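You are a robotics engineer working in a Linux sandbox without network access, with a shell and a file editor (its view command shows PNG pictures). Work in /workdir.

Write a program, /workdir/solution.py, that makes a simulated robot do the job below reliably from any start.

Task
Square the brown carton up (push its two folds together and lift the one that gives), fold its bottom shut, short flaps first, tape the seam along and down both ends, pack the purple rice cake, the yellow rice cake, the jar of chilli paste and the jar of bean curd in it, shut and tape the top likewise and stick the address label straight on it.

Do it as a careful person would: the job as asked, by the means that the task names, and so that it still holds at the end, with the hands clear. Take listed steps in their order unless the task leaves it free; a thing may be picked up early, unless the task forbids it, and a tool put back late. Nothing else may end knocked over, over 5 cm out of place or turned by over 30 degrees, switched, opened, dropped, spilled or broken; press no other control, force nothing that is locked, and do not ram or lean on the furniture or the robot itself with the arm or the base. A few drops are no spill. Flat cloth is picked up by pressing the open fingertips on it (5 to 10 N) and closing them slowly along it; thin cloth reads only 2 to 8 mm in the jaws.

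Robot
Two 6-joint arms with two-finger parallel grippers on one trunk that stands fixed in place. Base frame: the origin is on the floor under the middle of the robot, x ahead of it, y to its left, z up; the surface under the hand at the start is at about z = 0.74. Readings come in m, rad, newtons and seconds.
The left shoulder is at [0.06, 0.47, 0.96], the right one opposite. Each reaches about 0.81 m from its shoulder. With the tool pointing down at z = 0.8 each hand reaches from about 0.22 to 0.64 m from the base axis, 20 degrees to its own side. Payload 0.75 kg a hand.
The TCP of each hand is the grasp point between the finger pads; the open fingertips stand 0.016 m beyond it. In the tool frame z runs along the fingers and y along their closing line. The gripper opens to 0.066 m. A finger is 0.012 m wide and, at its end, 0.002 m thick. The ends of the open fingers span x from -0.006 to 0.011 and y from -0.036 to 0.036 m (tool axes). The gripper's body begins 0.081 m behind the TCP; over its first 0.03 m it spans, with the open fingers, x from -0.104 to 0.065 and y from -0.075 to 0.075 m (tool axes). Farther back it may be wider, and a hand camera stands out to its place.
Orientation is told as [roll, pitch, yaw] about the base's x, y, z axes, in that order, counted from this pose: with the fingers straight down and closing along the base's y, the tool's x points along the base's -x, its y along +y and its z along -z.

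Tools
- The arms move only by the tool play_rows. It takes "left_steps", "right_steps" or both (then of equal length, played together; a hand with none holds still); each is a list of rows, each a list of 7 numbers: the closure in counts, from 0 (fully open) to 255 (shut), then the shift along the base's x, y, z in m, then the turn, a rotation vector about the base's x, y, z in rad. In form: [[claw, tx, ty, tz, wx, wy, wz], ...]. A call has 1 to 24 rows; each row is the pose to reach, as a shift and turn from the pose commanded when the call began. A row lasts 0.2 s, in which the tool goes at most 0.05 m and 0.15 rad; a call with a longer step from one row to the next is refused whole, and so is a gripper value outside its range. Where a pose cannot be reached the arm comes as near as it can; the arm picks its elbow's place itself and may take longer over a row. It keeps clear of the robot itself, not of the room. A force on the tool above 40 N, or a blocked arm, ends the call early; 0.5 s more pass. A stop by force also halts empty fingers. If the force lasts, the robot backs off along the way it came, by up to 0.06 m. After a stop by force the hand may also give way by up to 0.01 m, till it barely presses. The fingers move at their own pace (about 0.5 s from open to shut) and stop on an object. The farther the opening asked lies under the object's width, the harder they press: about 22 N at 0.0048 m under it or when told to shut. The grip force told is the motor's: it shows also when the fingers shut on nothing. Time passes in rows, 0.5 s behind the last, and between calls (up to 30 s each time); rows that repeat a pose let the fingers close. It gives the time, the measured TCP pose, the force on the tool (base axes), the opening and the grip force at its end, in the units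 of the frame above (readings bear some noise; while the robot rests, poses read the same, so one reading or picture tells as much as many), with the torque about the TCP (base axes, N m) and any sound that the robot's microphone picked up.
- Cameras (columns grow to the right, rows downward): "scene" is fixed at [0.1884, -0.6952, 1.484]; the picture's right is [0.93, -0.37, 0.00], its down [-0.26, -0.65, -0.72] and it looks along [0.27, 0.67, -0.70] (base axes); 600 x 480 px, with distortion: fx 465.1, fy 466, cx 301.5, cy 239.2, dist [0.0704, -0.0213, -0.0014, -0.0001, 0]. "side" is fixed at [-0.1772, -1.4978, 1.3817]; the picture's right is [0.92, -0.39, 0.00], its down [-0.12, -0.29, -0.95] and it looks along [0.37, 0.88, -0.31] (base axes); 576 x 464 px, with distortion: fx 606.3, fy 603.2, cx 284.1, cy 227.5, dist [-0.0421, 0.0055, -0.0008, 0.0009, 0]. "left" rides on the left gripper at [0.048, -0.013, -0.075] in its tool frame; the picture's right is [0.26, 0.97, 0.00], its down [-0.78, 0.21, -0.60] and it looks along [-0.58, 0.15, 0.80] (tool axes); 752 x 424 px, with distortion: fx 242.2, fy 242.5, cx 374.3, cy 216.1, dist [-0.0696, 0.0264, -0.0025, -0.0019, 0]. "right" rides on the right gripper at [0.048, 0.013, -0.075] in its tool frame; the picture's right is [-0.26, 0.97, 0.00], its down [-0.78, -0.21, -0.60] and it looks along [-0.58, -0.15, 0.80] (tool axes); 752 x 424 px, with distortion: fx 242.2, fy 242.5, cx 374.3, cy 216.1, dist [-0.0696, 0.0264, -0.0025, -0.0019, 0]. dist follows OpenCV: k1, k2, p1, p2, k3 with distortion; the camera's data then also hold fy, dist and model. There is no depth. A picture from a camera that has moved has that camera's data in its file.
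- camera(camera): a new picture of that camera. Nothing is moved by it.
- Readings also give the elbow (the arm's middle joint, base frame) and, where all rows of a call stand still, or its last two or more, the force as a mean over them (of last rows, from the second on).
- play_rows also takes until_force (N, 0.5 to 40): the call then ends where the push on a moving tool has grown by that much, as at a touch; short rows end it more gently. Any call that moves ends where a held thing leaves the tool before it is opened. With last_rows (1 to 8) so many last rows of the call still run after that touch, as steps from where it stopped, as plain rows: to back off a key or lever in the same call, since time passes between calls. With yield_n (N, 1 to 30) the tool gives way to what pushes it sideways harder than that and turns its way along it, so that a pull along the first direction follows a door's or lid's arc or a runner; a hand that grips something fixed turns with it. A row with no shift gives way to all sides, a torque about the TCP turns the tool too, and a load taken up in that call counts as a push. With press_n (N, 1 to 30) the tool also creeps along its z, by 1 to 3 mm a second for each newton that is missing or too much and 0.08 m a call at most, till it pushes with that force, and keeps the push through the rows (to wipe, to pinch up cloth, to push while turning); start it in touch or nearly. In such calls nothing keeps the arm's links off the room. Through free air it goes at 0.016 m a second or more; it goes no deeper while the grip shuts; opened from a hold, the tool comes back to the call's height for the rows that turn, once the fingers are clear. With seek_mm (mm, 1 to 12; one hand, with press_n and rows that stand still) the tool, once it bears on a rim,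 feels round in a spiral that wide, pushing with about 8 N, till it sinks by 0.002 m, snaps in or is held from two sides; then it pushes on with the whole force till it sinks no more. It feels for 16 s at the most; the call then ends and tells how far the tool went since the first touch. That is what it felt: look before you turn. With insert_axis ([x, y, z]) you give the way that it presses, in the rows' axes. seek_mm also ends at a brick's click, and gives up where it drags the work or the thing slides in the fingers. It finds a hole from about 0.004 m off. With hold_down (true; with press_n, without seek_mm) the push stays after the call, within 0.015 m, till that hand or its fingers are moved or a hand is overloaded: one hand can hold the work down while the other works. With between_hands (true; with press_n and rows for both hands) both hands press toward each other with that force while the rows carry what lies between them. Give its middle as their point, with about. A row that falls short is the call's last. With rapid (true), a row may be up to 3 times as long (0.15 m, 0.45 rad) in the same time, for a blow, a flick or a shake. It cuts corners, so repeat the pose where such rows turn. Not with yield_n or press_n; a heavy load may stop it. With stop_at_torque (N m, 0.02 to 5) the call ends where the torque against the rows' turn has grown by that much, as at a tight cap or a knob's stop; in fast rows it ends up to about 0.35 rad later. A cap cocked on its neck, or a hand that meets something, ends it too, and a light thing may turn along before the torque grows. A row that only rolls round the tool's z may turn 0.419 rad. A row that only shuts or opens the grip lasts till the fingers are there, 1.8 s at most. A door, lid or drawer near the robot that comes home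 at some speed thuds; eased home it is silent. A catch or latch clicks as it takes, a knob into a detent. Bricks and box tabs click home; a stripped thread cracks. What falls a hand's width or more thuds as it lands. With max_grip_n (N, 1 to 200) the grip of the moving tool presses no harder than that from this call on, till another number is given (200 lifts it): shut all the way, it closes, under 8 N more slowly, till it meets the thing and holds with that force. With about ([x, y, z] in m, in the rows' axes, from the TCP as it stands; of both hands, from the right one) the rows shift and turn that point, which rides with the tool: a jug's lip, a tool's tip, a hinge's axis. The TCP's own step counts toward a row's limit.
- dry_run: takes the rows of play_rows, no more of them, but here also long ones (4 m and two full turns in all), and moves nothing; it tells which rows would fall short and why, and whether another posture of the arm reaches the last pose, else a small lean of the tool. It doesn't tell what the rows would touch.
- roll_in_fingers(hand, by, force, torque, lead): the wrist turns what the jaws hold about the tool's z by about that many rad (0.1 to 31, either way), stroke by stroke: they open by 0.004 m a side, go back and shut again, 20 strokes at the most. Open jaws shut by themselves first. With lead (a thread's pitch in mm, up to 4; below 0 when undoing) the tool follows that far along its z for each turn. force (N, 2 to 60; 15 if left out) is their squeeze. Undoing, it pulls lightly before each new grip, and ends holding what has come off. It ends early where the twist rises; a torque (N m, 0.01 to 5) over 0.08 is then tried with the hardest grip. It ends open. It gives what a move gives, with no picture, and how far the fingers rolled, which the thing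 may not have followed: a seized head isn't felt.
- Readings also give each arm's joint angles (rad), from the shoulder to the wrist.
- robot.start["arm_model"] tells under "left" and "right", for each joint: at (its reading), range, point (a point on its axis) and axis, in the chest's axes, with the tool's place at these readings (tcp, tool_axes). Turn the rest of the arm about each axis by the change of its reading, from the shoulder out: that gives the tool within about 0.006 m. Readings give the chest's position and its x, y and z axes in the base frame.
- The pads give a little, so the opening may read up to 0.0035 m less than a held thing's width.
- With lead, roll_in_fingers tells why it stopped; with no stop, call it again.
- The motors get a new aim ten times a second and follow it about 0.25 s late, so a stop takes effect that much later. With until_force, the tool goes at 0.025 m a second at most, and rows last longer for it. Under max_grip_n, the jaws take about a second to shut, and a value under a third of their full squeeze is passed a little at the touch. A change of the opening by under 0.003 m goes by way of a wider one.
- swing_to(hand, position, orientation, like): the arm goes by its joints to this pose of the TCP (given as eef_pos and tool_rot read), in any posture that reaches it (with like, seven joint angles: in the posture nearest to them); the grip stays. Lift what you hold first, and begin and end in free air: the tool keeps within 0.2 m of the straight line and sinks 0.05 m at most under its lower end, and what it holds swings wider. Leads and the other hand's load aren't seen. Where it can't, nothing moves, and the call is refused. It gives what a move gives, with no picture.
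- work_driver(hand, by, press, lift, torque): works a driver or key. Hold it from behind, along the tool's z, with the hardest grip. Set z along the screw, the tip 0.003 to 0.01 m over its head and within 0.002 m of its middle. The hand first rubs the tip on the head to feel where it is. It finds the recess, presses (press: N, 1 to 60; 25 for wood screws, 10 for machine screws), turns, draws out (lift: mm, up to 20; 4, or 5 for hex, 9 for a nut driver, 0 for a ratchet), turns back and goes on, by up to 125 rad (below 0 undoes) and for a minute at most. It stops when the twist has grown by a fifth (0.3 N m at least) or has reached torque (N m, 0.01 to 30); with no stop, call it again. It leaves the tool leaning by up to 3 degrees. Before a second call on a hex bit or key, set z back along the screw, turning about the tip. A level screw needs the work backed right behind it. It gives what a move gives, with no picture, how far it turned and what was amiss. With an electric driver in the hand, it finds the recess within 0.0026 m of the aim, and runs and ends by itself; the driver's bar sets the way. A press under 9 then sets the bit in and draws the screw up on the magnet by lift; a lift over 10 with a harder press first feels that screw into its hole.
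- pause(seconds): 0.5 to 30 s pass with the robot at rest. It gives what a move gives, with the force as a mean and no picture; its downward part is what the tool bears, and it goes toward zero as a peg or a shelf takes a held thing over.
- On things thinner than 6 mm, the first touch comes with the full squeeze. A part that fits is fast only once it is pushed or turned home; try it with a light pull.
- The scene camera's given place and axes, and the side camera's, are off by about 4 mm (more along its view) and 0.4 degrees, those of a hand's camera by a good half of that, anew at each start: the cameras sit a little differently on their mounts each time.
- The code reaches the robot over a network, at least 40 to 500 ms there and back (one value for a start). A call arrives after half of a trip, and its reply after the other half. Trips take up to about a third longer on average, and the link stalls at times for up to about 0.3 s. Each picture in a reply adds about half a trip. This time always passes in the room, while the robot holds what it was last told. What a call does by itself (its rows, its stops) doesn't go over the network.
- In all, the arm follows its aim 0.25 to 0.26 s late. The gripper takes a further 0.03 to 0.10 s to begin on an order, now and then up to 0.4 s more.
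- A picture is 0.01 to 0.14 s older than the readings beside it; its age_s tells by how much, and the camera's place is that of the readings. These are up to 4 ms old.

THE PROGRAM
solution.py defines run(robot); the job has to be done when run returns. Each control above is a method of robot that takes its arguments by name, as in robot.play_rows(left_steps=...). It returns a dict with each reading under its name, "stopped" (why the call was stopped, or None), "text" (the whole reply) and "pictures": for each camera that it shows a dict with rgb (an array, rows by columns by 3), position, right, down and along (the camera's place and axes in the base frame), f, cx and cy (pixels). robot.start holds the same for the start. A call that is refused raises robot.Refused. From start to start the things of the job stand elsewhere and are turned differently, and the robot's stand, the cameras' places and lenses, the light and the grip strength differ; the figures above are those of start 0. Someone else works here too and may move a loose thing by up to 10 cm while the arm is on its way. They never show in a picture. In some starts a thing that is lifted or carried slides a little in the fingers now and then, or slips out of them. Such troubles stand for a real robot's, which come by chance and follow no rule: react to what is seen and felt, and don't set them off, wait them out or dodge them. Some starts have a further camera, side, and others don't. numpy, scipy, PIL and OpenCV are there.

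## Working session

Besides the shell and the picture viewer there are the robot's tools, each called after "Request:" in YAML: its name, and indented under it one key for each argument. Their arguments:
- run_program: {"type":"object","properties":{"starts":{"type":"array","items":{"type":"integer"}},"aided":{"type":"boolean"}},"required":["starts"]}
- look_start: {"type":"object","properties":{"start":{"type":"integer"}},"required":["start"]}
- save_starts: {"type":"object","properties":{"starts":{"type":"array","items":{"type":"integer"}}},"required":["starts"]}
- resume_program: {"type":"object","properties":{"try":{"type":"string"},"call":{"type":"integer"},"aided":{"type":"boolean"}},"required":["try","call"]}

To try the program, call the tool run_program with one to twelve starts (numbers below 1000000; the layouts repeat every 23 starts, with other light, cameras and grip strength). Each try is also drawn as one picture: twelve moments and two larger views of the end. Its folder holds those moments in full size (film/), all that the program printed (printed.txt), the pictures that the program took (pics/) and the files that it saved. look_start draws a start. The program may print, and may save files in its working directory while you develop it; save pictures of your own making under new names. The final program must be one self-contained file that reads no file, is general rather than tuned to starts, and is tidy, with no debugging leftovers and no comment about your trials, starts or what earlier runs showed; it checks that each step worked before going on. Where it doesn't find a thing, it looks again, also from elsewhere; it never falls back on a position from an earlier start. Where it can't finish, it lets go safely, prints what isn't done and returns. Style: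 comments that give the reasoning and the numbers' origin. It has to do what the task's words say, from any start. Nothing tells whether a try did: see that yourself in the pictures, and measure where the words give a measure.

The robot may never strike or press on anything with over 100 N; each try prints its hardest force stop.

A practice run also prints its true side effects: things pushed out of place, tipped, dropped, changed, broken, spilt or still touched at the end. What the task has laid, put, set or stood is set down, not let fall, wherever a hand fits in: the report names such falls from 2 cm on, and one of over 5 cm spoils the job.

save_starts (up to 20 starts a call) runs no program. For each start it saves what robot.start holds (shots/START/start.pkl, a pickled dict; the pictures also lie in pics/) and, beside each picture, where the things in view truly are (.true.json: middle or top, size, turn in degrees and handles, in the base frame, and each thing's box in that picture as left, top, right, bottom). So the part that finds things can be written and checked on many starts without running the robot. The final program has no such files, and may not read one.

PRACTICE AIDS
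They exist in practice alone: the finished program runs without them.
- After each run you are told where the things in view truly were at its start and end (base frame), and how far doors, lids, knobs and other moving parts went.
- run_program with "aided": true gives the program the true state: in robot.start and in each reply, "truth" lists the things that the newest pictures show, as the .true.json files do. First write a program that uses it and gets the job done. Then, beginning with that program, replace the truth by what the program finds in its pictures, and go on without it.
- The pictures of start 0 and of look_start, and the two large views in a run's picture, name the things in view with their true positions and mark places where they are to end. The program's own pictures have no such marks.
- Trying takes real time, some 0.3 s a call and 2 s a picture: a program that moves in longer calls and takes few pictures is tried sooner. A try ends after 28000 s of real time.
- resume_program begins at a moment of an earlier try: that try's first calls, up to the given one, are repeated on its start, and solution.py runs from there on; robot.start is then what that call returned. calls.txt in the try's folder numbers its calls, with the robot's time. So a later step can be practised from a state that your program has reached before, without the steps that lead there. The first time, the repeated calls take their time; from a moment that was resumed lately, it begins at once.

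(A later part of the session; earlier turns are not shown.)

```bash
cd /workdir; for s in 79 80 81 82 83 84 85 86 87 88 94; do echo "== $s"; grep -hE "lay_near_wall:(2334|2340)" runs/097_start$s/trace.txt | cut -c1-90 | awk '/2334/{n=0} {if(n<2)print; n++}'; done; ls runs | tail -40
```

```text
== 79
 562 #313 lay_near_wall:2334 r p246,11,929 e1,1,2 F0,0,-3 w21.6 g33
 568 #319 lay_near_wall:2340 r p250,14,930 e-1,1,3 F1,-3,-4 w21.6 g33
1024 #540 lay_near_wall:2334 r p272,56,848 e-1,4,2 F0,1,-3 w21.8 g33
1030 #546 lay_near_wall:2340 r p278,58,847 e-1,5,2 F0,-5,-5 w21.8 g33
== 80
 499 #268 lay_near_wall:2334 r p254,7,950 e4,2,20 F-1,1,7 w22.9 g31
 506 #274 lay_near_wall:2340 r p262,8,950 e6,0,20 F-1,-4,4 w22.9 g32
 730 #397 lay_near_wall:2334 r p247,13,930 e-3,3,3 F-1,1,-2 w21.8 g30
 737 #403 lay_near_wall:2340 r p259,30,927 e-5,4,0 F0,-6,-4 w21.8 g31
1242 #644 lay_near_wall:2334 r p274,66,847 e1,2,1 F0,1,-3 w21.9 g32
1249 #650 lay_near_wall:2340 r p277,71,849 e-2,4,2 F0,-4,-4 w21.9 g30
== 81
 571 #350 lay_near_wall:2334 r p258,11,928 e1,0,4 F0,0,-4 w21.7 g33
 576 #355 lay_near_wall:2340 r p266,11,930 e3,-2,5 F2,-5,-5 w21.7 g33
 767 #463 lay_near_wall:2334 r p255,14,922 e0,2,-3 F0,1,-2 w21.9 g33
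 773 #468 lay_near_wall:2340 r p259,17,922 e-2,3,-3 F2,-5,-5 w21.9 g33
1209 #697 lay_near_wall:2334 r p261,57,839 e1,-1,-1 F0,1,-2 w21.6 g32
1215 #703 lay_near_wall:2340 r p268,61,840 e3,0,-1 F1,-5,-3 w21.6 g32
== 82
 739 #360 lay_near_wall:2334 r p252,14,924 e0,0,1 F0,1,-2 w21.8 g34
 748 #366 lay_near_wall:2340 r p258,17,924 e1,0,1 F2,-5,-4 w21.8 g33
1374 #634 lay_near_wall:2334 r p283,122,844 e1,-2,2 F1,-8,-4 w21.4 g33
1382 #640 lay_near_wall:2340 r p290,125,843 e1,-1,1 F0,3,-4 w21.4 g33
== 83
 515 #277 lay_near_wall:2334 r p211,-35,920 e-2,2,-2 F-1,1,-3 w21.8 g33
 522 #283 lay_near_wall:2340 r p218,-34,918 e-2,0,-4 F-1,0,-3 w21.8 g33
 990 #510 lay_near_wall:2334 r p293,120,851 e-2,3,3 F0,2,-3 w21.7 g33
 997 #516 lay_near_wall:2340 r p300,119,852 e-2,1,4 F0,-8,-4 w21.7 g33
== 84
 563 #291 lay_near_wall:2334 r p253,9,923 e-3,1,1 F0,0,-3 w21.7 g25
 570 #296 lay_near_wall:2340 r p259,13,921 e-3,3,-1 F0,-2,-3 w21.7 g25
1099 #550 lay_near_wall:2334 r p280,78,857 e1,0,8 F0,0,-3 w21.9 g25
1105 #555 lay_near_wall:2340 r p284,81,858 e-1,1,9 F1,-6,-4 w21.9 g25
== 85
 511 #278 lay_near_wall:2334 r p260,22,913 e0,-1,-2 F0,1,-3 w21.8 g20
 518 #284 lay_near_wall:2340 r p267,23,913 e1,-2,-2 F1,-4,-5 w21.8 g20
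 790 #430 lay_near_wall:2334 r p260,27,926 e-1,4,5 F-1,0,-2 w21.7 g19
 797 #436 lay_near_wall:2340 r p278,40,926 e1,0,5 F2,-5,-5 w21.7 g20
1353 #713 lay_near_wall:2334 r p253,57,837 e-3,-2,0 F-1,0,-3 w21.6 g20
1360 #719 lay_near_wall:2340 r p260,61,836 e-1,0,-1 F1,-5,-3 w21.6 g20
1572 #833 lay_near_wall:2334 r p253,57,839 e-2,0,1 F0,1,-3 w21.6 g20
1579 #839 lay_near_wall:2340 r p269,74,839 e-1,-1,1 F0,-5,-4 w21.6 g20
== 86
 562 #299 lay_near_wall:2334 r p262,21,926 e1,0,0 F0,0,-3 w21.6 g33
 569 #305 lay_near_wall:2340 r p266,24,926 e0,1,0 F1,-5,-5 w21.6 g33
1038 #519 lay_near_wall:2334 r p269,78,843 e0,1,0 F0,0,-2 w21.8 g33
1045 #525 lay_near_wall:2340 r p274,82,844 e-1,3,1 F1,-5,-4 w21.8 g32
== 87
 519 #280 lay_near_wall:2334 r p262,15,922 e-1,1,-1 F0,1,-2 w21.6 g32
 525 #285 lay_near_wall:2340 r p267,17,921 e-1,0,-2 F1,-6,-4 w21.6 g33
 974 #497 lay_near_wall:2334 r p273,66,842 e2,-1,0 F0,2,-3 w21.8 g32
 980 #502 lay_near_wall:2340 r p276,70,842 e-1,0,0 F1,-6,-3 w21.8 g33
== 88
 522 #276 lay_near_wall:2334 r p262,19,922 e0,-2,0 F0,0,-2 w21.7 g21
 529 #282 lay_near_wall:2340 r p268,22,918 e0,-1,-4 F0,0,-4 w21.7 g21
 989 #500 lay_near_wall:2334 r p259,69,842 e2,-1,2 F0,-1,-3 w21.6 g22
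 996 #506 lay_near_wall:2340 r p264,73,843 e1,1,3 F0,-5,-3 w21.6 g21
1210 #619 lay_near_wall:2334 r p259,67,841 e0,1,1 F0,1,-3 w21.6 g22
1217 #625 lay_near_wall:2340 r p275,82,843 e2,0,3 F1,-6,-4 w21.6 g22
== 94
 619 #296 lay_near_wall:2334 r p285,51,933 e-2,3,9 F-1,1,-3 w21.6 g33
 626 #302 lay_near_wall:2340 r p292,53,934 e-2,2,10 F1,-6,-5 w21.6 g33
 912 #426 lay_near_wall:2334 r p282,56,932 e-1,0,8 F0,1,-3 w21.8 g33
 920 #432 lay_near_wall:2340 r p301,70,931 e2,-2,7 F3,-8,-5 w21.8 g33
1468 #676 lay_near_wall:2334 r p266,37,843 e-2,2,1 F-1,1,-3 w21.6 g33
1476 #682 lay_near_wall:2340 r p275,37,842 e0,1,0 F0,-5,-4 w21.6 g33
091_start56
091_start57
091_start58
091_start59
091_start60
091_start61
091_start62
091_start64
091_start66
091_start69
091_start70
091_start75
092_start57
093_start57
094_start57
095_start57
096_start60
096_start63
096_start65
096_start67
096_start68
096_start71
096_start72
096_start73
096_start74
096_start76
096_start77
096_start78
097_start79
097_start80
097_start81
097_start82
097_start83
097_start84
097_start85
097_start86
097_start87
097_start88
097_start89
097_start94
```

```bash
cd /workdir; sed -n 215,268p runs/097_start80/trace.txt | cut -c1-140; sed -n 1,258p src/core.py
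```

```text
 458 #247 lay_top:2312 r p455,-113,975 e-3,1,-6 F-4,-2,-6 w21.8 g30
 458 #248 lay_top:2309 r p457,-111,968 e-3,3,-4 F2,3,1 w21.8 g31
 460 #249 lay_top:2310 r p462,-107,968 e3,7,17 F2,1,18 w21.8 g30
 461 #250 lay_top:2310 r p460,-109,968 e1,5,0 F0,0,8 w21.8 g31
 461 #252 on carton align:2228 [-0.002 -0.006 -0.001 -0.032  0.037 -0.011]
 464 #253 lay_top:2312 r p457,-115,973 e-2,-1,-7 F-2,-3,-5 w21.8 g31
 465 #254 lay_top:2315 r p460,-115,968 e-3,2,-10 F3,3,-2 w21.8 g30
 469 #255 lay_top:2316 r p465,-119,968 e-3,0,-10 F4,3,-2 w21.7 g31
 472 #256 lay_top:2317 r p440,-104,968 e-1,1,1 F3,0,10 w21.7 g31
 474 #257 lay_top:2318 l p388,95,987 e0,1,-3 F2,-2,-1 w65.6
 478 #258 lay_top:2319 r p325,-33,972 e5,2,4 F1,-2,13 w21.7 g32
 484 #259 lay_top:2320 l p451,5,998 e-1,0,8 F0,0,0 w65.6
 485 #260 lay_top:2321 l p425,-40,961 e-3,-2,1 F-3,3,-1 w65.6
 486 #261 hold:2274 l p423,-39,933 e-5,0,-7 F-2,3,12 w65.5
 487 #262 hold:2274 l p422,-40,933 e-5,-1,0 F-2,4,16 w65.9
 488 #263 hold:2275 l p422,-41,932 e-6,-2,2 F-3,4,19 w65.9
 491 #264 lay_top:2323 r p284,-17,979 e-2,-2,-6 F-1,-2,-6 w21.6 g31
 493 #265 lay_near_wall:2332 r p311,-34,971 e-1,-4,-5 F-1,0,-3 w21.7 g30
 495 #266 lay_near_wall:2333 r p314,-29,959 e3,0,8 F0,1,8 w22.9 g30
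 496 #267 lay_near_wall:2333 r p311,-31,959 e0,-1,1 F0,0,1 w22.9 g31
 499 #268 lay_near_wall:2334 r p254,7,950 e4,2,20 F-1,1,7 w22.9 g31
 501 #269 lay_near_wall:2335 l p397,-89,961 e-4,-3,1 F-3,4,-1 w65.9
 502 #270 hold:2274 l p395,-86,932 e-5,0,-8 F-1,4,12 w65.8
 504 #271 hold:2274 l p394,-88,932 e-6,-2,0 F-2,4,14 w65.8
 504 #272 hold:2275 l p393,-89,932 e-7,-3,2 F-2,5,18 w65.8
 505 #273 lay_near_wall:2337 l p393,-90,932 e-7,-3,2 F-1,3,18 w65.8
 506 #274 lay_near_wall:2340 r p262,8,950 e6,0,20 F-1,-4,4 w22.9 g32
 508 #275 roll_on_wall:2285 r p291,-12,943 e30,-17,13 F-1,5,1 w22.9 g31
 508 #276 roll_on_wall:2285 r p292,-14,943 e27,-17,12 F-3,5,1 w22.8 g30
 509 #277 roll_on_wall:2285 r p293,-14,943 e24,-15,13 F-4,6,1 w22.8 g32
 510 #278 roll_on_wall:2285 r p293,-14,943 e21,-13,13 F-5,6,1 w22.8 g31
 511 #279 roll_on_wall:2285 r p293,-14,943 e17,-11,13 F-7,5,2 w22.8 g30
 512 #280 roll_on_wall:2285 r p293,-14,943 e14,-8,13 F-7,6,1 w22.8 g32
 513 #281 roll_on_wall:2285 r p293,-13,943 e11,-6,13 F-8,7,1 w22.8 g31
 514 #282 roll_on_wall:2285 r p294,-13,944 e8,-4,13 F-9,8,1 w22.8 g31
 515 #283 roll_on_wall:2285 r p294,-13,943 e4,-2,13 F-10,7,1 w22.8 g31
 516 #284 roll_on_wall:2285 r p294,-13,943 e1,1,13 F-11,8,3 w22.8 g31
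 521 #285 roll_on_wall:2289 r p302,-24,966 e9,-11,-3 F-5,1,-6 w22.2 g31
 522 #286 lay_near_wall:2342 r p280,-8,973 e2,-3,3 F1,-4,-3 w22.1 g30
 524 #287 lay_near_wall:2340 r p280,-14,950 e8,2,20 F-2,3,7 w23.0 g32
 525 #288 roll_on_wall:2285 r p297,-30,943 e20,-11,13 F-6,4,0 w22.5 g31
 526 #289 roll_on_wall:2285 r p297,-30,943 e17,-9,13 F-6,6,1 w22.5 g31
 527 #290 roll_on_wall:2285 r p297,-30,943 e13,-7,13 F-7,6,1 w22.5 g31
 528 #291 roll_on_wall:2285 r p297,-30,943 e10,-5,13 F-9,6,2 w22.5 g31
 529 #292 roll_on_wall:2285 r p298,-29,943 e7,-2,13 F-10,8,2 w22.5 g31
 530 #293 roll_on_wall:2285 r p298,-29,943 e4,0,13 F-10,8,1 w22.4 g31
 535 #294 roll_on_wall:2289 r p320,-51,970 e23,-21,1 F-1,0,-6 w21.6 g31
 536 #295 lay_near_wall:2342 r p282,-24,968 e1,-3,-2 F1,-4,-4 w21.6 g31
 538 #296 lay_near_wall:2344 r p289,-13,946 e4,1,16 F-1,2,6 w23.1 g31
 541 #297 lay_near_wall:2345 r p336,-45,921 e35,-21,26 F0,1,6 w24.5 g31
 544 #298 lay_near_wall:2346 r p343,-44,912 e42,-21,15 F1,5,4 w25.7 g31
 547 #299 lay_near_wall:2347 r p278,-12,982 e-1,-1,-5 F0,-3,-7 w21.7 g31
 549 #300 draw_tape:2364 r p225,-153,1033 e0,0,-4 F1,2,-2 w21.7 g30 | l p429,-38,1017 e1,0,-3 F0,-1,-1 w65.7
 554 #301 put_gun_back:2184 r p420,-411,957 e0,1,-3 F0,-1,-3 w21.7 g31
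import contextlib
import copy
import itertools

import cv2
import numpy as np
from scipy.optimize import least_squares
from scipy.spatial import ConvexHull
from scipy.spatial.transform import Rotation

# ---------------------------------------------------------------- geometry

X, Y, Z = np.eye(3)
DOWN = np.diag([-1.0, 1.0, -1.0])       # the tool's axes at roll = pitch = yaw = 0


def vec(*values):
    return np.array(values, float)


def unit(v):
    return np.asarray(v, float) / np.linalg.norm(v)


def cos_sin(degrees):
    return np.cos(np.radians(degrees)), np.sin(np.radians(degrees))


def rot(v):
    return cv2.Rodrigues(np.asarray(v, float))[0]


def turn(axis, degrees):
    return rot(unit(axis) * np.radians(degrees))


def rotvec(R):
    return Rotation.from_matrix(R).as_rotvec()


def slerp(R0, R1, t):
    return rot(rotvec(R1 @ R0.T) * t) @ R0


def heading(v):
    return np.degrees(np.arctan2(v[1], v[0]))


def wrap(degrees, period=360):
    return (degrees + period / 2) % period - period / 2


def frame(z, x):
    """Tool axes with the fingers along z and the tool's x as near to x as may be."""
    z = unit(z)
    x = unit(x - z * (x @ z))
    return np.column_stack([x, np.cross(z, x), z])


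def lean(toward, degrees):
    """The direction that is tilted from straight down toward a level direction."""
    c, s = cos_sin(degrees)
    return toward * s - Z * c


class Failed(Exception):
    """A step did not work."""


class Slipped(Failed):
    """What a hand held has left it."""


# ---------------------------------------------------------------- the arms

# Link lengths and joint ranges as robot.start["arm_model"] gives them, without its idle third joint.
UPPER_ARM, FOREARM, HAND = vec(0.05955, 0, 0.3), 0.3, 0.1998
JOINT_LOW = vec(-3.054, -1.815, 0.035, -3.054, -1.833, -3.054)
JOINT_HIGH = vec(3.054, 1.222, 3.107, 3.054, 2.199, 3.054)
# Each joint is a spring (N m/rad) with a dead band from friction (rad), and sags under the weight
# (N) of the hand, the forearm and the upper arm: fitted to the joint readings under known loads.
STIFFNESS = vec(78, 265, 227, 55, 95, 20)
DEAD_BAND = vec(0.0038, 0.0105, 0.0095, 0.0035, 0.0033, 0.005)
LINK_WEIGHTS = vec(2.2, 8.0, 13.0)
REACH = 0.592                           # from the shoulder to the wrist, with the elbow still bent
LOWEST_ELBOW = vec(0.301, 0.054)        # out and up from the shoulder, with its pitch just short of the stop
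FINGERTIP = vec(0, 0, 0.016)            # tool frame
TOE, HEEL = FINGERTIP - X * 0.006, FINGERTIP + X * 0.006        # its two corners
FULL_OPENING = 0.066


class Way:
    """Where a hand is to be: the tool point `point` at `at`, pushing with the force `push`."""

    def __init__(self, at, R, point=(0, 0, 0), push=(0, 0, 0), gap=None):
        self.R, self.point, self.push, self.gap = R, vec(*point), vec(*push), gap
        self.p = at - R @ self.point

    @property
    def at(self):
        return self.p + self.R @ self.point

    def moved(self, by=0, push=None, gap=None):
        return Way(self.at + by, self.R, self.point, self.push if push is None else push, gap)

    def toward(self, other, t):
        """The way point at the fraction t; the tool turns about the other's tool point."""
        start = self.p + self.R @ other.point
        return Way(start + (other.at - start) * t, slerp(self.R, other.R, t), other.point,
                   self.push + (other.push - self.push) * t, other.gap)


def listed(paths):
    """{arm: way point}, {arm: [way points]} or [{arm: way point}, ...] as {arm: [way points]}."""
    if isinstance(paths, list):
        return {arm: [ways[arm] for ways in paths] for arm in paths[0]}
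    return {arm: [path] if isinstance(path, Way) else path for arm, path in paths.items()}


class Arm:
    """One arm's readings, its kinematics and what it must be told to stand at a way point."""

    def __init__(self, name, start):
        self.name = name
        self.side = 1.0 if name == "left" else -1.0
        self.shoulder = vec(0.06, 0.47 * self.side, 0.96)
        self.empty()
        self.bias = np.zeros(6)                 # what the spring model misses, learnt on the way
        self.twist = 0.0                        # degrees by which the hand is found to be turned about the vertical
        self.read(start)
        self.gap = FULL_OPENING
        self.rebase()
        # At rest the arm already hangs below its command by the sag.
        self.command = self.fk(self.q + self.sag(self.q, self.goal))[:2]
        self.slack, self.adrift = np.zeros(6), False

    def carry(self, thing, weight, centre, points):
        """Take note of a load: its weight, its centre and the points that span it, in the tool frame."""
        self.held, self.load, self.carried = thing, (weight, centre), np.column_stack([points, np.zeros(len(points))])

    def empty(self):
        self.carry(None, 0.0, np.zeros(3), np.zeros((0, 3)))

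    def read(self, reply):
        self.p = vec(*reply[self.name + "_eef_pos"])
        self.R = Rotation.from_euler("xyz", reply[self.name + "_tool_rot"]).as_matrix() @ DOWN
        self.force = vec(*reply[self.name + "_wrist_force"])
        self.torque = vec(*reply[self.name + "_wrist_torque"])
        self.width = reply[self.name + "_grip_width"]
        joints = np.delete(reply[self.name + "_joint angles"], 2)
        self.q = self.nearest(self.p, self.R, joints, margin=-0.1)
        if self.q is None or np.abs(self.q - joints).max() > 0.05:
            self.q = joints

    def rebase(self):
        """After a stop the command lies near the measured pose; the next free move tells how near."""
        self.command, self.adrift = (self.p, self.R), True
        self.goal, self.q_goal = Way(self.p, self.R), self.q
        self.slack = np.clip(-self.sag(self.q, self.goal), -DEAD_BAND, DEAD_BAND)

    def point(self, local):
        return self.p + self.R @ local

    def behind(self):
        """By how much the hand has stayed behind its way point."""
        return self.goal.at - self.point(self.goal.point)

    def fk(self, q):
        """TCP, tool axes, the joints' places and the joints' axes."""
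        s = -self.side
        R0 = rot(Z * s * q[0])
        R1 = R0 @ rot(Y * q[1])
        R2 = R1 @ rot(Y * q[2])
        R3 = R2 @ rot(Z * s * q[3])
        R = R3 @ rot(Y * q[4]) @ rot(Z * s * q[5])
        elbow = self.shoulder + R1 @ UPPER_ARM
        wrist = elbow + R2[:, 2] * FOREARM
        places = np.array([self.shoulder, self.shoulder, elbow, wrist, wrist, wrist])
        axes = np.array([Z * s, R0[:, 1], R0[:, 1], R2[:, 2] * s, R3[:, 1], R[:, 2] * s])
        return wrist + R[:, 2] * HAND, R, places, axes

    def ik(self, p, R, margin=0.0):
        """The postures (elbow up, wrist bent either way) that reach the pose."""
        s = -self.side
        w = p - R[:, 2] * HAND - self.shoulder
        upper, offset = np.linalg.norm(UPPER_ARM), np.arctan2(UPPER_ARM[0], UPPER_ARM[2])
        c = (w @ w - upper ** 2 - FOREARM ** 2) / (2 * upper * FOREARM)
        if abs(c) > 1:
            return []
        bend, swing = np.arccos(c), np.arctan2(w[1], w[0])
        q1 = np.arctan2(np.hypot(w[0], w[1]), w[2]) - offset - np.arctan2(
            FOREARM * np.sin(bend), upper + FOREARM * c)
        M = (rot(Z * swing) @ rot(Y * (q1 + bend + offset))).T @ R
        postures = [vec(s * swing, q1, bend + offset, s * np.arctan2(k * M[1, 2], k * M[0, 2]),
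                        k * np.arccos(np.clip(M[2, 2], -1, 1)), s * np.arctan2(k * M[2, 1], -k * M[2, 0]))
                    for k in (1, -1)]
        # A change of the pose moves the shoulder's pitch about a third as much as the other joints.
        margin = margin * vec(1, 0.35, 1, 1, 1, 1)
        return [q for q in postures if np.all(q > JOINT_LOW + margin) and np.all(q < JOINT_HIGH - margin)]

    def nearest(self, p, R, like, margin=0.0):
        return min(self.ik(p, R, margin), key=lambda q: np.abs(q - like).sum(), default=None)

    def posture(self, way, margin=0.0):
        """The posture with the wrist bent forward, which leaves its joints the most room."""
        for q in self.ik(way.p, way.R, margin):
            if q[4] > 1.5 * margin:
                return q
        raise Failed("the %s hand cannot reach %s" % (self.name, np.round(way.p, 3)))

    def postures(self, ways, margin=0.0):
        """Such postures for as many of the way points as the arm can follow without a jump."""
        postures = []
        with contextlib.suppress(Failed):
            for q in (self.posture(way, margin) for way in ways):
                if postures and np.abs(q - postures[-1]).max() > 0.6:
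                    break
                postures.append(q)
        return np.array(postures)

    def eased(self, way):
        """The way point with the hand leant toward the shoulder, by up to 20 degrees, if the arm is too short."""
        axis, R = np.cross(way.p - way.R[:, 2] * HAND - way.at, self.shoulder - way.at), way.R
        for degrees in np.arange(0.5, 20.1, 0.5):
            wrist = way.at - R @ (way.point + Z * HAND) - self.shoulder
            from_elbow = vec(np.hypot(*wrist[:2]), wrist[2]) - LOWEST_ELBOW
            if np.linalg.norm(wrist) < REACH and (min(from_elbow[0], -from_elbow[1]) < 0 or np.linalg.norm(from_elbow) < FOREARM):
                break
            R = turn(axis, degrees) @ way.R
        return Way(way.at, R, way.point, way.push, way.gap)

    def sag(self, q, way):
        """How far the joints give under the arm's weight, the load and the push."""
        p, R, places, axes = self.fk(q)

        def torques(force, at):
            return np.einsum("ij,ij->i", np.cross(axes, at - places), force[None])

        hand, fore, upper = LINK_WEIGHTS
        moment = torques(Z * hand, p) + torques(way.push, p + R @ way.point)
        moment += torques(Z * self.load[0], p + R @ self.load[1])
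        moment[:3] += torques(Z * (fore - hand), places[3])[:3]
        moment[:2] += torques(Z * (upper - fore), places[2])[:2]
        return moment / STIFFNESS

    def plan(self, ways):
        """For each way point its posture, the friction's state and the pose to command."""
        q, slack, plan = self.q_goal, self.slack, []
        for way in map(self.eased, ways):
            new = self.nearest(way.p, way.R, q)
            # Near a straight wrist joints 4 and 6 may swing against each other; elsewhere a jump
            # means that a joint has run out of its range.
            if new is None or np.abs(new - q).max() > (0.7 if abs(q[4]) > 0.3 else 2.0):
                raise Failed("the %s hand cannot reach %s" % (self.name, np.round(way.p, 3)))
            slack = np.clip(slack + 4 * (new - q), -DEAD_BAND, DEAD_BAND)
            q = new
            plan.append((way, q, slack, self.fk(q + slack + self.bias + self.sag(q, way))[:2]))
        return plan
```

```bash
cd /workdir; grep -nE "#(29[2-9]|30[0-9]|31[0-9]|32[0-9]|33[0-2]) " runs/097_start94/trace.txt | cut -c1-120; echo; grep -nE "#(42[2-9]|43[0-9]|44[0-9]|45[0-9]|46[0-2]) " runs/097_start94/trace.txt | cut -c1-120
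```

```text
257: 608 #292 hold:2275 l p462,7,931 e-3,0,1 F-5,5,17 w65.2
258: 611 #293 lay_top:2323 r p323,30,975 e0,2,3 F0,-2,-5 w21.6 g32
259: 614 #294 lay_near_wall:2332 r p345,17,985 e-5,3,9 F0,1,-4 w21.6 g33
260: 616 #295 lay_near_wall:2333 r p345,18,952 e-5,4,1 F0,0,1 w21.6 g33
261: 619 #296 lay_near_wall:2334 r p285,51,933 e-2,3,9 F-1,1,-3 w21.6 g33
262: 620 #297 lay_near_wall:2335 l p436,-42,961 e-3,-1,1 F-4,4,-1 w66.1
263: 622 #298 hold:2274 l p434,-41,932 e-5,0,-8 F-1,1,8 w65.6
264: 623 #299 hold:2274 l p435,-43,932 e-4,-2,-1 F-1,0,13 w65.2
265: 624 #300 hold:2275 l p435,-43,931 e-4,-2,1 F-3,4,18 w65.2
266: 625 #301 lay_near_wall:2337 l p434,-44,931 e-4,-2,1 F2,-1,17 w65.7
267: 626 #302 lay_near_wall:2340 r p292,53,934 e-2,2,10 F1,-6,-5 w21.6 g33
268: 628 #303 roll_on_wall:2285 r p332,30,938 e33,-18,15 F-1,6,-4 w21.6 g33
269: 629 #304 roll_on_wall:2285 r p332,28,938 e30,-18,15 F-1,7,-3 w21.6 g33
270: 630 #305 roll_on_wall:2285 r p334,27,938 e28,-17,15 F-1,7,-2 w21.6 g33
271: 631 #306 roll_on_wall:2285 r p338,25,938 e29,-17,14 F-2,7,-3 w21.6 g33
272: 632 #307 roll_on_wall:2285 r p341,24,938 e28,-16,15 F-1,7,-3 w21.6 g33
273: 633 #308 roll_on_wall:2285 r p345,21,938 e28,-17,15 F-1,7,-3 w21.6 g33
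274: 634 #309 roll_on_wall:2285 r p347,20,938 e28,-17,14 F-2,6,-3 w21.6 g33
275: 635 #310 roll_on_wall:2285 r p349,18,938 e26,-16,15 F-3,6,-3 w21.6 g33
276: 636 #311 roll_on_wall:2285 r p349,18,938 e23,-14,15 F-3,6,-4 w21.6 g33
277: 637 #312 roll_on_wall:2285 r p349,18,938 e19,-13,14 F-3,5,-2 w21.6 g33
278: 638 #313 roll_on_wall:2285 r p350,18,938 e16,-10,14 F-6,6,-2 w21.6 g33
279: 639 #314 roll_on_wall:2285 r p350,18,938 e13,-8,14 F-6,5,-2 w21.6 g33
280: 640 #315 roll_on_wall:2285 r p350,19,938 e10,-6,14 F-6,5,-2 w21.6 g33
281: 641 #316 roll_on_wall:2285 r p351,20,938 e7,-3,14 F-7,6,-2 w21.6 g33
282: 642 #317 roll_on_wall:2285 r p351,20,938 e3,-1,14 F-8,6,-3 w21.6 g33
283: 643 #318 roll_on_wall:2285 r p351,19,938 e1,0,15 F-9,7,-2 w21.6 g33
284: 648 #319 roll_on_wall:2289 r p357,14,962 e6,-5,0 F-4,2,-10 w22.6 g33
285: 650 #320 lay_near_wall:2342 r p333,30,974 e-2,3,11 F0,-4,-4 w22.6 g33
286: 651 #321 lay_near_wall:2340 r p331,24,944 e2,8,21 F-2,6,0 w21.7 g33
287: 653 #322 roll_on_wall:2285 r p352,5,937 e18,-8,14 F-3,5,-5 w21.7 g33
288: 654 #323 roll_on_wall:2285 r p352,4,937 e14,-8,14 F-5,6,-4 w21.7 g33
289: 655 #324 roll_on_wall:2285 r p352,4,937 e11,-6,14 F-6,5,-3 w21.7 g33
290: 656 #325 roll_on_wall:2285 r p353,4,938 e8,-3,14 F-6,4,-2 w21.7 g33
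291: 657 #326 roll_on_wall:2285 r p354,3,938 e6,-2,15 F-7,5,-2 w21.7 g32
292: 658 #327 roll_on_wall:2285 r p354,4,938 e3,0,15 F-8,6,-2 w21.7 g33
293: 663 #328 roll_on_wall:2289 r p356,-1,954 e2,-4,-8 F-5,3,-12 w22.6 g33
294: 665 #329 lay_near_wall:2342 r p335,14,971 e-3,3,8 F1,-5,-4 w22.5 g33
295: 666 #330 lay_near_wall:2344 r p344,25,945 e2,7,22 F-1,1,2 w21.7 g33
296: 669 #331 lay_near_wall:2345 r p364,19,928 e7,10,40 F-10,5,6 w22.0 g33
297: 673 #332 lay_near_wall:2346 r p409,-9,927 e51,-18,37 F0,1,4 w22.1 g33

377: 902 #422 hold:2275 l p456,1,931 e-3,-1,1 F-4,3,19 w64.8
378: 905 #423 lay_top:2323 r p318,33,976 e0,-1,4 F-1,-5,-8 w21.8 g33
379: 907 #424 lay_near_wall:2332 r p342,18,980 e-2,1,4 F0,1,-3 w21.8 g33
380: 909 #425 lay_near_wall:2333 r p342,19,953 e-1,2,2 F1,1,2 w21.8 g33
381: 912 #426 lay_near_wall:2334 r p282,56,932 e-1,0,8 F0,1,-3 w21.8 g33
382: 914 #427 lay_near_wall:2335 l p429,-46,961 e0,-2,1 F-4,4,-1 w65.8
383: 916 #428 hold:2274 l p427,-43,932 e-2,0,-8 F0,0,10 w65.5
384: 917 #429 hold:2274 l p427,-45,932 e-2,-1,0 F-2,2,13 w65.4
385: 918 #430 hold:2275 l p427,-45,932 e-2,-1,1 F0,1,17 w65.4
386: 919 #431 lay_near_wall:2337 l p426,-45,932 e-3,-1,1 F0,2,16 w66.1
387: 920 #432 lay_near_wall:2340 r p301,70,931 e2,-2,7 F3,-8,-5 w21.8 g33
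388: 922 #433 roll_on_wall:2285 r p305,67,925 e1,-1,1 F-6,7,-4 w22.0 g33
389: 927 #434 roll_on_wall:2289 r p338,45,966 e33,-23,3 F1,0,-5 w22.7 g33
390: 928 #435 lay_near_wall:2342 r p291,75,971 e1,-3,7 F0,-6,-5 w22.7 g33
391: 930 #436 lay_near_wall:2340 r p267,41,923 e1,1,-1 F-2,7,-4 w22.7 g33
392: 932 #437 roll_on_wall:2285 r p285,30,925 e13,-7,1 F-5,9,-4 w22.7 g33
393: 933 #438 roll_on_wall:2285 r p285,30,926 e10,-5,2 F-6,10,-5 w22.7 g33
394: 934 #439 roll_on_wall:2285 r p285,30,926 e7,-3,2 F-6,10,-3 w22.6 g33
395: 935 #440 roll_on_wall:2285 r p285,30,925 e4,-1,1 F-8,10,-4 w22.6 g33
396: 936 #441 roll_on_wall:2285 r p286,30,925 e1,1,1 F-8,11,-4 w22.7 g33
397: 941 #442 roll_on_wall:2289 r p318,7,972 e33,-21,9 F0,1,-6 w22.7 g33
398: 943 #443 lay_near_wall:2342 r p270,36,970 e1,-2,6 F1,-7,-6 w22.6 g33
399: 944 #444 lay_near_wall:2340 r p284,61,929 e0,0,5 F2,-6,-5 w22.6 g33
400: 946 #445 roll_on_wall:2285 r p303,52,925 e13,-6,1 F-6,11,-4 w22.7 g33
401: 947 #446 roll_on_wall:2285 r p302,52,925 e9,-4,1 F-6,8,-4 w22.7 g33
402: 948 #447 roll_on_wall:2285 r p302,52,926 e6,-2,2 F-8,13,-4 w22.7 g33
403: 949 #448 roll_on_wall:2285 r p302,52,925 e3,0,1 F-8,12,-3 w22.7 g33
404: 954 #449 roll_on_wall:2289 r p336,27,972 e35,-23,9 F0,-3,-5 w22.6 g33
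405: 956 #450 lay_near_wall:2342 r p285,59,972 e-1,-1,8 F1,-7,-5 w22.6 g33
406: 957 #451 lay_near_wall:2340 r p281,49,922 e2,0,-2 F-2,7,-4 w22.6 g33
407: 959 #452 roll_on_wall:2285 r p294,40,925 e10,-6,1 F-6,12,-5 w22.7 g33
408: 960 #453 roll_on_wall:2285 r p294,39,925 e7,-4,1 F-8,11,-4 w22.7 g33
409: 961 #454 roll_on_wall:2285 r p294,39,925 e3,-2,1 F-8,11,-4 w22.7 g33
410: 962 #455 roll_on_wall:2285 r p294,39,925 e0,0,1 F-9,11,-4 w22.7 g33
411: 967 #456 roll_on_wall:2289 r p327,18,972 e33,-21,9 F0,1,-6 w22.7 g32
412: 969 #457 lay_near_wall:2342 r p277,50,971 e-2,1,7 F1,-7,-6 w22.6 g33
413: 970 #458 lay_near_wall:2344 r p282,57,930 e-1,1,6 F-1,1,-3 w22.6 g34
414: 974 #459 lay_near_wall:2345 r p299,47,897 e1,1,8 F-8,7,-2 w23.1 g32
415: 977 #460 lay_near_wall:2346 r p293,51,899 e-5,5,8 F-9,9,-1 w23.2 g33
416: 980 #461 lay_near_wall:2347 r p280,58,990 e2,-1,3 F0,-7,-7 w22.3 g33
417: 982 #462 draw_tape:2364 r p262,-108,1039 e1,-1,2 F1,3,-1 w21.9 g33 | l p459,2,1016 e0,0,-4 F1,0,-1 w66.0
```

```bash
cd /workdir; grep -nE "stand_on_its_top|standing it|spread_long|drag_by|carton " runs/097_start89/trace.txt | cut -c1-150 | head -60; grep -n "^LENGTH\|^WIDTH\|^HEIGHT\|^FLAP\|^UPSIDE\|^UPRIGHT\|ROLLER_RADIUS =" src/*.py
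```

```text
3:   5 #7 find flat carton [   0.451   -0.063 -105.225] 877/0.95 flat_shape
29:  48 #27 find flat carton [  0.449  -0.085 -91.658] 416/0.97 flat_shape
31:  51 #31 find flat carton [  0.452  -0.091 -91.779] 404/0.91 flat_shape
57:  88 #60 carton fit_carton:1165 [ 0.439 -0.131] [-86.  33.] 295/0.83
79: 131 #85 carton fit_carton:1165 [ 0.44  -0.145] [-86.  92.] 317/0.92
80: 131 done squaring the carton up @85
81: 136 #86 stand_on_its_top:1679 l p260,-34,965 e-1,-1,-1 F0,-1,1 w49.5 | r p278,-272,966 e0,0,0 F0,2,0 w50.4
82: 138 #87 stand_on_its_top:1680 l p311,-29,836 e-1,1,1 F0,0,1 w49.5 | r p328,-270,832 e-1,-1,-3 F1,0,2 w50.4
83: 138 #88 stand_on_its_top:1680 r p330,-269,835 e1,0,0 F2,1,-1 w50.4
84: 143 #89 stand_on_its_top:1682 l p311,-28,832 e-1,2,-3 F-1,-1,2 w3.7 | r p330,-270,836 e1,-1,1 F1,1,0 w4.3
85: 144 #90 stand_on_its_top:1683 r p330,-271,836 e1,-2,1 F0,0,0 w3.6
86: 149 #91 stand_on_its_top:1685 l p393,42,1036 e3,2,6 F-2,4,2 w3.7 | r p390,-200,1032 e0,0,2 F-4,-3,-1 w3.0
87: 150 #92 stand_on_its_top:1687 r p390,-200,1031 e0,-1,1 F-5,-3,-2 w3.5
88: 152 #93 stand_on_its_top:1689 l p393,41,1018 e3,1,12 F2,-2,2 w5.6 | r p388,-200,1017 e-2,1,11 F1,2,8 w4.5
89: 154 #94 stand_on_its_top:1690 l p391,42,1017 e1,2,11 F1,-1,2 w29.8 | r p389,-201,1013 e-1,-1,7 F0,0,1 w29.4
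90: 155 #95 stand_on_its_top:1691 l p376,40,1053 e1,0,-1 F0,1,-1 w29.7 | r p409,-202,1052 e1,-2,-1 F1,-1,-2 w29.4
92: 158 #99 carton fit_carton:1165 [ 0.541 -0.109] [-94.  -1.  -2.  -2.  -1.  -7.] 432/0.82
93: 158 done standing it on its top @99
95: 163 #103 carton fit_carton:1165 [ 0.545 -0.108] [-95.  -1.   1.  -4.  -1. -12.] 431/0.83
96: 166 #104 drag_by_flap:1783 r p456,-131,1061 e0,0,0 F-4,-4,-3 w39.7
97: 167 #105 drag_by_flap:1784 r p456,-131,999 e-1,0,-2 F1,0,1 w39.7
98: 168 #106 drag_by_flap:1784 r p457,-133,1001 e0,-1,0 F-4,-3,-2 w39.7
99: 170 #107 drag_by_flap:1785 r p458,-131,1001 e2,0,0 F0,0,0 w2.8
100: 174 #108 drag_by_flap:1786 r p381,-115,1002 e1,-1,1 F-2,-3,-2 w2.6
101: 175 #109 drag_by_flap:1787 r p381,-114,1004 e1,-1,3 F-2,-3,-1 w39.7
102: 176 #110 drag_by_flap:1788 r p380,-115,1060 e1,0,-1 F-2,-4,-2 w39.7
104: 180 #114 carton fit_carton:1165 [ 0.411 -0.03 ] [-29.  10.  -4.  -3.  -1.  14.] 520/0.83
105: 188 #116 spread_long_flaps:1813 l p400,33,1050 e-2,-1,0 F2,-2,1 w59.8 | r p344,-71,1054 e1,-1,-2 F-1,-3,-1 w0.0
106: 189 #117 spread_long_flaps:1814 l p400,33,1036 e-2,-1,1 F-4,4,-2 w59.8 | r p344,-70,1038 e1,-1,-3 F3,4,2 w0.0
107: 190 #118 spread_long_flaps:1814 r p343,-70,1041 e0,0,0 F2,1,-1 w0.0
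108: 197 #120 spread_long_flaps:1815 l p445,113,964 e1,3,-3 F2,-4,1 w59.8 | r p307,-133,971 e-1,-2,3 F-1,0,0 w0.0
109: 198 #121 spread_long_flaps:1816 l p430,87,1043 e-2,-1,1 F-4,4,-2 w59.8 | r p320,-108,1044 e-1,0,2 F-2,-4,-1 w0.0
111: 205 #126 carton fit_carton:1165 [ 0.407 -0.237] [-57.  12.  -0.  -4.  -2. -31.] 119/0.29
112: 205 (fit_carton:1167) the carton does not look as it should
118: 222 #134 carton fit_carton:1165 [ 0.391 -0.24 ] [-70.  15.  -0.  -0. -20. -32.] 128/0.34
119: 222 (fit_carton:1167) the carton does not look as it should
125: 240 #142 carton fit_carton:1165 [ 0.394 -0.239] [-70.  14.  -0.  -1. -20. -31.] 131/0.33
126: 240 (fit_carton:1167) the carton does not look as it should
132: 257 #150 carton fit_carton:1165 [ 0.406 -0.238] [-58.  13.   0.  -4.  -3. -31.] 123/0.28
133: 257 (fit_carton:1167) the carton does not look as it should
139: 274 #158 carton fit_carton:1165 [ 0.391 -0.241] [-70.  14.  -1.  -0. -19. -33.] 125/0.32
140: 274 (fit_carton:1167) the carton does not look as it should
146: 292 #166 carton fit_carton:1165 [ 0.398 -0.238] [-72.  14.   1.   1. -22. -32.] 152/0.37
147: 292 (fit_carton:1167) the carton does not look as it should
src/room.py:5:LENGTH, WIDTH, HEIGHT, FLAP, BOARD = 0.24, 0.17, 0.111, 0.086, 0.0035
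src/room.py:7:UPSIDE_DOWN, UPRIGHT = HEIGHT + FLAP, HEIGHT + BOARD      # the height of the rim above the table
src/room.py:14:HANDLE, ROLL, ROLLER, ROLLER_RADIUS = vec(-0.087, -0.0175, 0), vec(0.036, 0.0075, 0), vec(0.1415, -0.0505, 0), 0.012
```

```bash
cd /workdir; for s in 79 80 81 82 83 84 85 86 87 88 89 94; do echo "== $s"; grep -hE "stand_on_its_top" runs/097_start$s/trace.txt | tail -6 | cut -c1-130; grep -B1 -hE "done standing" runs/097_start$s/trace.txt | head -1; done
```

```text
== 79
 242 #139 stand_on_its_top:1683 r p321,-256,834 e-2,0,-1 F0,1,0 w2.6
 246 #140 stand_on_its_top:1685 l p389,41,1029 e-1,1,-1 F-4,6,-4 w3.3 | r p390,-202,1029 e0,-2,-1 F-5,-3,-2 w2.8
 248 #141 stand_on_its_top:1687 r p390,-202,1030 e0,-2,0 F-1,-1,-1 w3.4
 249 #142 stand_on_its_top:1689 l p393,41,1013 e3,1,7 F4,-5,5 w3.2 | r p391,-201,1006 e1,-1,0 F4,2,4 w4.1
 252 #143 stand_on_its_top:1690 l p393,42,1013 e3,2,7 F0,3,-1 w30.5 | r p391,-201,1005 e1,-1,-1 F3,2,0 w30.0
 253 #144 stand_on_its_top:1691 l p375,41,1050 e0,1,-4 F0,-1,-2 w30.5 | r p410,-201,1050 e1,-1,-2 F0,0,-2 w30.0
 256 #148 carton fit_carton:1165 [ 0.408 -0.085] [-93.  -4.  -1.   0.   1.   0.] 489/0.93
== 80
 165 #96 stand_on_its_top:1683 r p320,-254,837 e-2,2,2 F0,2,1 w3.0
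 169 #97 stand_on_its_top:1685 l p392,42,1030 e2,2,0 F-4,6,-2 w4.0 | r p391,-203,1030 e1,-3,0 F-5,-4,-2 w2.9
 171 #98 stand_on_its_top:1687 r p391,-204,1031 e1,-3,1 F-3,-2,-2 w3.7
 172 #99 stand_on_its_top:1689 l p394,42,1012 e4,2,6 F4,-3,4 w3.8 | r p391,-203,1005 e1,-3,-1 F2,0,1 w3.9
 175 #100 stand_on_its_top:1690 l p394,42,1012 e4,2,6 F0,1,-1 w29.7 | r p391,-203,1004 e1,-3,-2 F3,2,0 w30.1
 176 #101 stand_on_its_top:1691 l p374,40,1053 e-1,1,-1 F0,0,-2 w29.7 | r p409,-200,1053 e0,0,1 F0,-1,-1 w30.1
 180 #105 carton fit_carton:1165 [ 0.408 -0.083] [-92.  -3.  -1.   1.  -0.   1.] 528/0.93
== 81
 260 #176 stand_on_its_top:1683 r p324,-260,839 e4,1,4 F1,-1,0 w3.2
 264 #177 stand_on_its_top:1685 l p387,41,1030 e-3,1,0 F-4,6,-3 w3.6 | r p391,-200,1032 e1,-1,2 F-5,-3,-3 w3.2
 266 #178 stand_on_its_top:1687 r p391,-201,1033 e1,-1,3 F-2,-1,-1 w3.3
 267 #179 stand_on_its_top:1689 l p391,39,1012 e1,-1,6 F4,-6,5 w3.0 | r p392,-202,1007 e2,-2,1 F4,2,3 w3.8
 270 #180 stand_on_its_top:1690 l p392,38,1012 e2,-2,6 F2,-3,2 w30.1 | r p392,-202,1005 e2,-2,-1 F3,2,1 w29.7
 271 #181 stand_on_its_top:1691 l p377,41,1055 e2,1,1 F1,-2,0 w30.1 | r p410,-200,1052 e1,0,0 F1,0,-2 w29.7
 274 #185 carton fit_carton:1165 [ 0.4   -0.081] [-91.  -3.  -1.   0.  -0.  -1.] 562/0.92
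== 82
 366 #193 stand_on_its_top:1683 r p318,-234,837 e3,-4,2 F1,-1,-1 w3.0
 371 #194 stand_on_its_top:1685 l p391,43,1032 e1,3,2 F-3,6,-1 w3.4 | r p393,-204,1029 e3,-4,-1 F-5,-5,-3 w3.0
 372 #195 stand_on_its_top:1687 r p392,-203,1030 e2,-3,0 F-4,-3,-3 w4.4
 374 #196 stand_on_its_top:1689 l p395,44,1014 e5,4,8 F3,-4,4 w4.0 | r p392,-204,1003 e2,-4,-3 F5,3,2 w3.9
 376 #197 stand_on_its_top:1690 l p395,45,1013 e5,5,7 F2,-2,1 w29.7 | r p392,-204,1003 e2,-4,-3 F1,1,0 w30.3
 378 #198 stand_on_its_top:1691 l p377,42,1052 e2,2,-2 F0,0,-2 w29.7 | r p410,-202,1050 e1,-2,-2 F0,0,-2 w30.3
 381 #202 carton fit_carton:1165 [ 0.399 -0.078] [-94.  -7.  -1.  -2.   1.   0.] 566/0.85
== 83
 180 #105 stand_on_its_top:1683 r p323,-272,835 e1,1,0 F1,-1,0 w2.8
 185 #106 stand_on_its_top:1685 l p390,41,1030 e0,1,0 F-4,6,-1 w3.9 | r p392,-204,1029 e3,-4,-1 F-5,-4,-2 w3.0
 186 #107 stand_on_its_top:1687 r p392,-204,1029 e3,-4,-1 F-2,-3,-2 w3.6
 187 #108 stand_on_its_top:1689 l p391,40,1009 e1,0,3 F4,-3,5 w3.9 | r p392,-203,1007 e2,-3,1 F4,2,4 w4.8
 189 #109 stand_on_its_top:1690 l p390,41,1009 e0,1,3 F0,0,0 w29.6 | r p393,-204,1006 e3,-4,0 F4,2,1 w29.8
 190 #110 stand_on_its_top:1691 l p375,39,1051 e-1,-1,-3 F1,1,-2 w29.6 | r p409,-201,1052 e1,-1,0 F-2,0,-2 w29.8
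 193 #114 carton fit_carton:1165 [ 0.424 -0.073] [-90.   5.   1.  -4.   2.  -2.] 610/0.92
== 84
 209 #115 stand_on_its_top:1683 r p320,-239,836 e2,0,1 F-1,-2,0 w2.8
 214 #116 stand_on_its_top:1685 l p392,42,1033 e2,2,3 F-3,5,-2 w3.7 | r p393,-204,1029 e3,-4,-1 F-4,-4,-2 w2.7
 215 #117 stand_on_its_top:1687 r p393,-204,1029 e3,-4,-1 F-2,-2,-2 w3.6
 217 #118 stand_on_its_top:1689 l p394,41,1010 e4,1,4 F3,-4,4 w3.6 | r p393,-205,1001 e3,-5,-5 F5,3,1 w3.7
 219 #119 stand_on_its_top:1690 l p394,42,1010 e4,2,4 F-1,2,-1 w29.7 | r p393,-205,1001 e3,-5,-5 F3,1,0 w30.6
 220 #120 stand_on_its_top:1691 l p377,39,1055 e1,-1,1 F1,1,-2 w29.7 | r p413,-204,1051 e4,-4,-1 F2,1,0 w30.6
 224 #124 carton fit_carton:1165 [ 0.394 -0.076] [-92.  -2.   0.  -2.   0.  -1.] 549/0.91
== 85
 198 #113 stand_on_its_top:1683 r p320,-266,836 e0,-3,1 F1,2,0 w2.8
 202 #114 stand_on_its_top:1685 l p388,38,1030 e-2,-1,0 F-4,5,-3 w3.8 | r p390,-200,1031 e0,0,1 F-4,-2,-2 w2.8
 203 #115 stand_on_its_top:1687 r p391,-201,1032 e1,-1,2 F-4,-2,-2 w3.4
 205 #116 stand_on_its_top:1689 l p389,39,1008 e-1,-1,2 F3,-5,3 w3.8 | r p391,-202,1007 e1,-2,1 F6,4,5 w3.9
 207 #117 stand_on_its_top:1690 l p389,40,1007 e-1,0,1 F1,-3,1 w29.6 | r p391,-203,1007 e1,-3,1 F0,0,0 w29.8
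 208 #118 stand_on_its_top:1691 l p376,40,1050 e1,0,-3 F0,-1,-1 w29.6 | r p409,-201,1052 e0,-1,-1 F-1,0,0 w29.8
 211 #122 carton fit_carton:1165 [ 0.392 -0.079] [-91.   1.  -1.  -1.   0.  -0.] 590/0.86
== 86
 246 #142 stand_on_its_top:1683 r p318,-239,836 e4,-2,1 F0,-4,2 w2.9
 250 #143 stand_on_its_top:1685 l p390,42,1029 e0,2,-1 F-1,3,0 w2.9 | r p392,-203,1030 e2,-3,0 F-4,-3,-2 w2.9
 252 #144 stand_on_its_top:1687 r p393,-203,1030 e3,-3,0 F-2,-2,-1 w3.7
 254 #145 stand_on_its_top:1689 l p392,42,1011 e2,2,5 F3,-4,6 w3.3 | r p393,-204,1006 e3,-4,0 F5,1,4 w3.7
 256 #146 stand_on_its_top:1690 l p393,42,1012 e3,2,6 F0,-1,0 w30.2 | r p393,-203,1005 e3,-3,-1 F3,2,2 w29.8
 257 #147 stand_on_its_top:1691 l p375,41,1052 e0,1,-2 F0,0,-1 w30.2 | r p410,-201,1050 e1,-1,-2 F1,1,0 w29.8
 260 #151 carton fit_carton:1165 [ 0.408 -0.077] [-92.  -2.   1.  -4.   1.  -1.] 612/0.92
== 87
 165 #98 stand_on_its_top:1683 r p317,-242,838 e3,0,4 F0,-1,0 w2.7
 170 #99 stand_on_its_top:1685 l p392,42,1030 e2,2,0 F-3,6,-3 w3.7 | r p391,-201,1031 e1,-1,1 F-4,-4,-2 w2.8
 172 #100 stand_on_its_top:1687 r p391,-200,1031 e1,-1,1 F-3,-3,-1 w3.3
 174 #101 stand_on_its_top:1689 l p393,41,1010 e3,1,4 F3,-4,3 w3.3 | r p392,-201,1008 e2,-1,2 F5,2,5 w3.6
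 176 #102 stand_on_its_top:1690 l p392,42,1007 e2,3,1 F1,-1,1 w30.8 | r p392,-201,1008 e2,-1,2 F3,2,1 w29.7
 177 #103 stand_on_its_top:1691 l p376,42,1052 e1,2,-2 F0,0,-2 w30.8 | r p408,-200,1051 e-1,1,-1 F1,0,-2 w29.7
 180 #107 carton fit_carton:1165 [ 0.413 -0.077] [-93.  -3.   0.  -2.  -0.  -1.] 621/0.94
== 88
 205 #115 stand_on_its_top:1683 r p316,-255,835 e1,-4,0 F1,-1,0 w3.0
 210 #116 stand_on_its_top:1685 l p390,41,1029 e0,1,-1 F-3,5,-2 w3.6 | r p391,-202,1030 e1,-2,0 F-5,-4,-2 w3.1
 211 #117 stand_on_its_top:1687 r p392,-202,1030 e2,-2,0 F-4,-3,-2 w3.2
 213 #118 stand_on_its_top:1689 l p391,42,1007 e1,2,1 F2,-4,3 w3.6 | r p392,-203,1006 e2,-3,0 F4,2,4 w3.4
 215 #119 stand_on_its_top:1690 l p392,42,1007 e2,2,1 F0,0,0 w30.7 | r p392,-203,1006 e2,-3,0 F0,0,0 w30.4
 216 #120 stand_on_its_top:1691 l p375,40,1051 e0,0,-3 F2,-1,-1 w30.7 | r p411,-202,1050 e3,-2,-2 F0,0,-1 w30.4
 219 #124 carton fit_carton:1165 [ 0.391 -0.078] [-90.  -0.  -1.   0.   1.  -2.] 614/0.89
== 89
 144 #90 stand_on_its_top:1683 r p330,-271,836 e1,-2,1 F0,0,0 w3.6
 149 #91 stand_on_its_top:1685 l p393,42,1036 e3,2,6 F-2,4,2 w3.7 | r p390,-200,1032 e0,0,2 F-4,-3,-1 w3.0
 150 #92 stand_on_its_top:1687 r p390,-200,1031 e0,-1,1 F-5,-3,-2 w3.5
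 152 #93 stand_on_its_top:1689 l p393,41,1018 e3,1,12 F2,-2,2 w5.6 | r p388,-200,1017 e-2,1,11 F1,2,8 w4.5
 154 #94 stand_on_its_top:1690 l p391,42,1017 e1,2,11 F1,-1,2 w29.8 | r p389,-201,1013 e-1,-1,7 F0,0,1 w29.4
 155 #95 stand_on_its_top:1691 l p376,40,1053 e1,0,-1 F0,1,-1 w29.7 | r p409,-202,1052 e1,-2,-1 F1,-1,-2 w29.4
 158 #99 carton fit_carton:1165 [ 0.541 -0.109] [-94.  -1.  -2.  -2.  -1.  -7.] 432/0.82
== 94
 193 #107 stand_on_its_top:1683 r p318,-292,837 e2,4,2 F0,0,0 w2.7
 198 #108 stand_on_its_top:1685 l p394,26,1033 e4,1,3 F-3,3,0 w3.7 | r p391,-215,1032 e1,0,2 F-4,-2,-2 w2.7
 200 #109 stand_on_its_top:1687 r p392,-214,1032 e2,1,2 F0,0,0 w3.4
 202 #110 stand_on_its_top:1689 l p395,26,1021 e5,1,15 F4,-4,5 w4.1 | r p391,-215,1013 e1,0,7 F2,2,10 w4.1
 205 #111 stand_on_its_top:1690 l p393,27,1014 e3,2,8 F1,-2,2 w30.3 | r p391,-215,1013 e1,0,7 F2,2,0 w30.0
 206 #112 stand_on_its_top:1691 l p378,25,1052 e2,0,-2 F1,0,-1 w30.3 | r p410,-216,1053 e1,-1,0 F0,0,-1 w30.0
 209 #116 carton fit_carton:1165 [ 0.452 -0.093] [-90.  -4.  -3.   2.   1.  19.] 484/0.74
```

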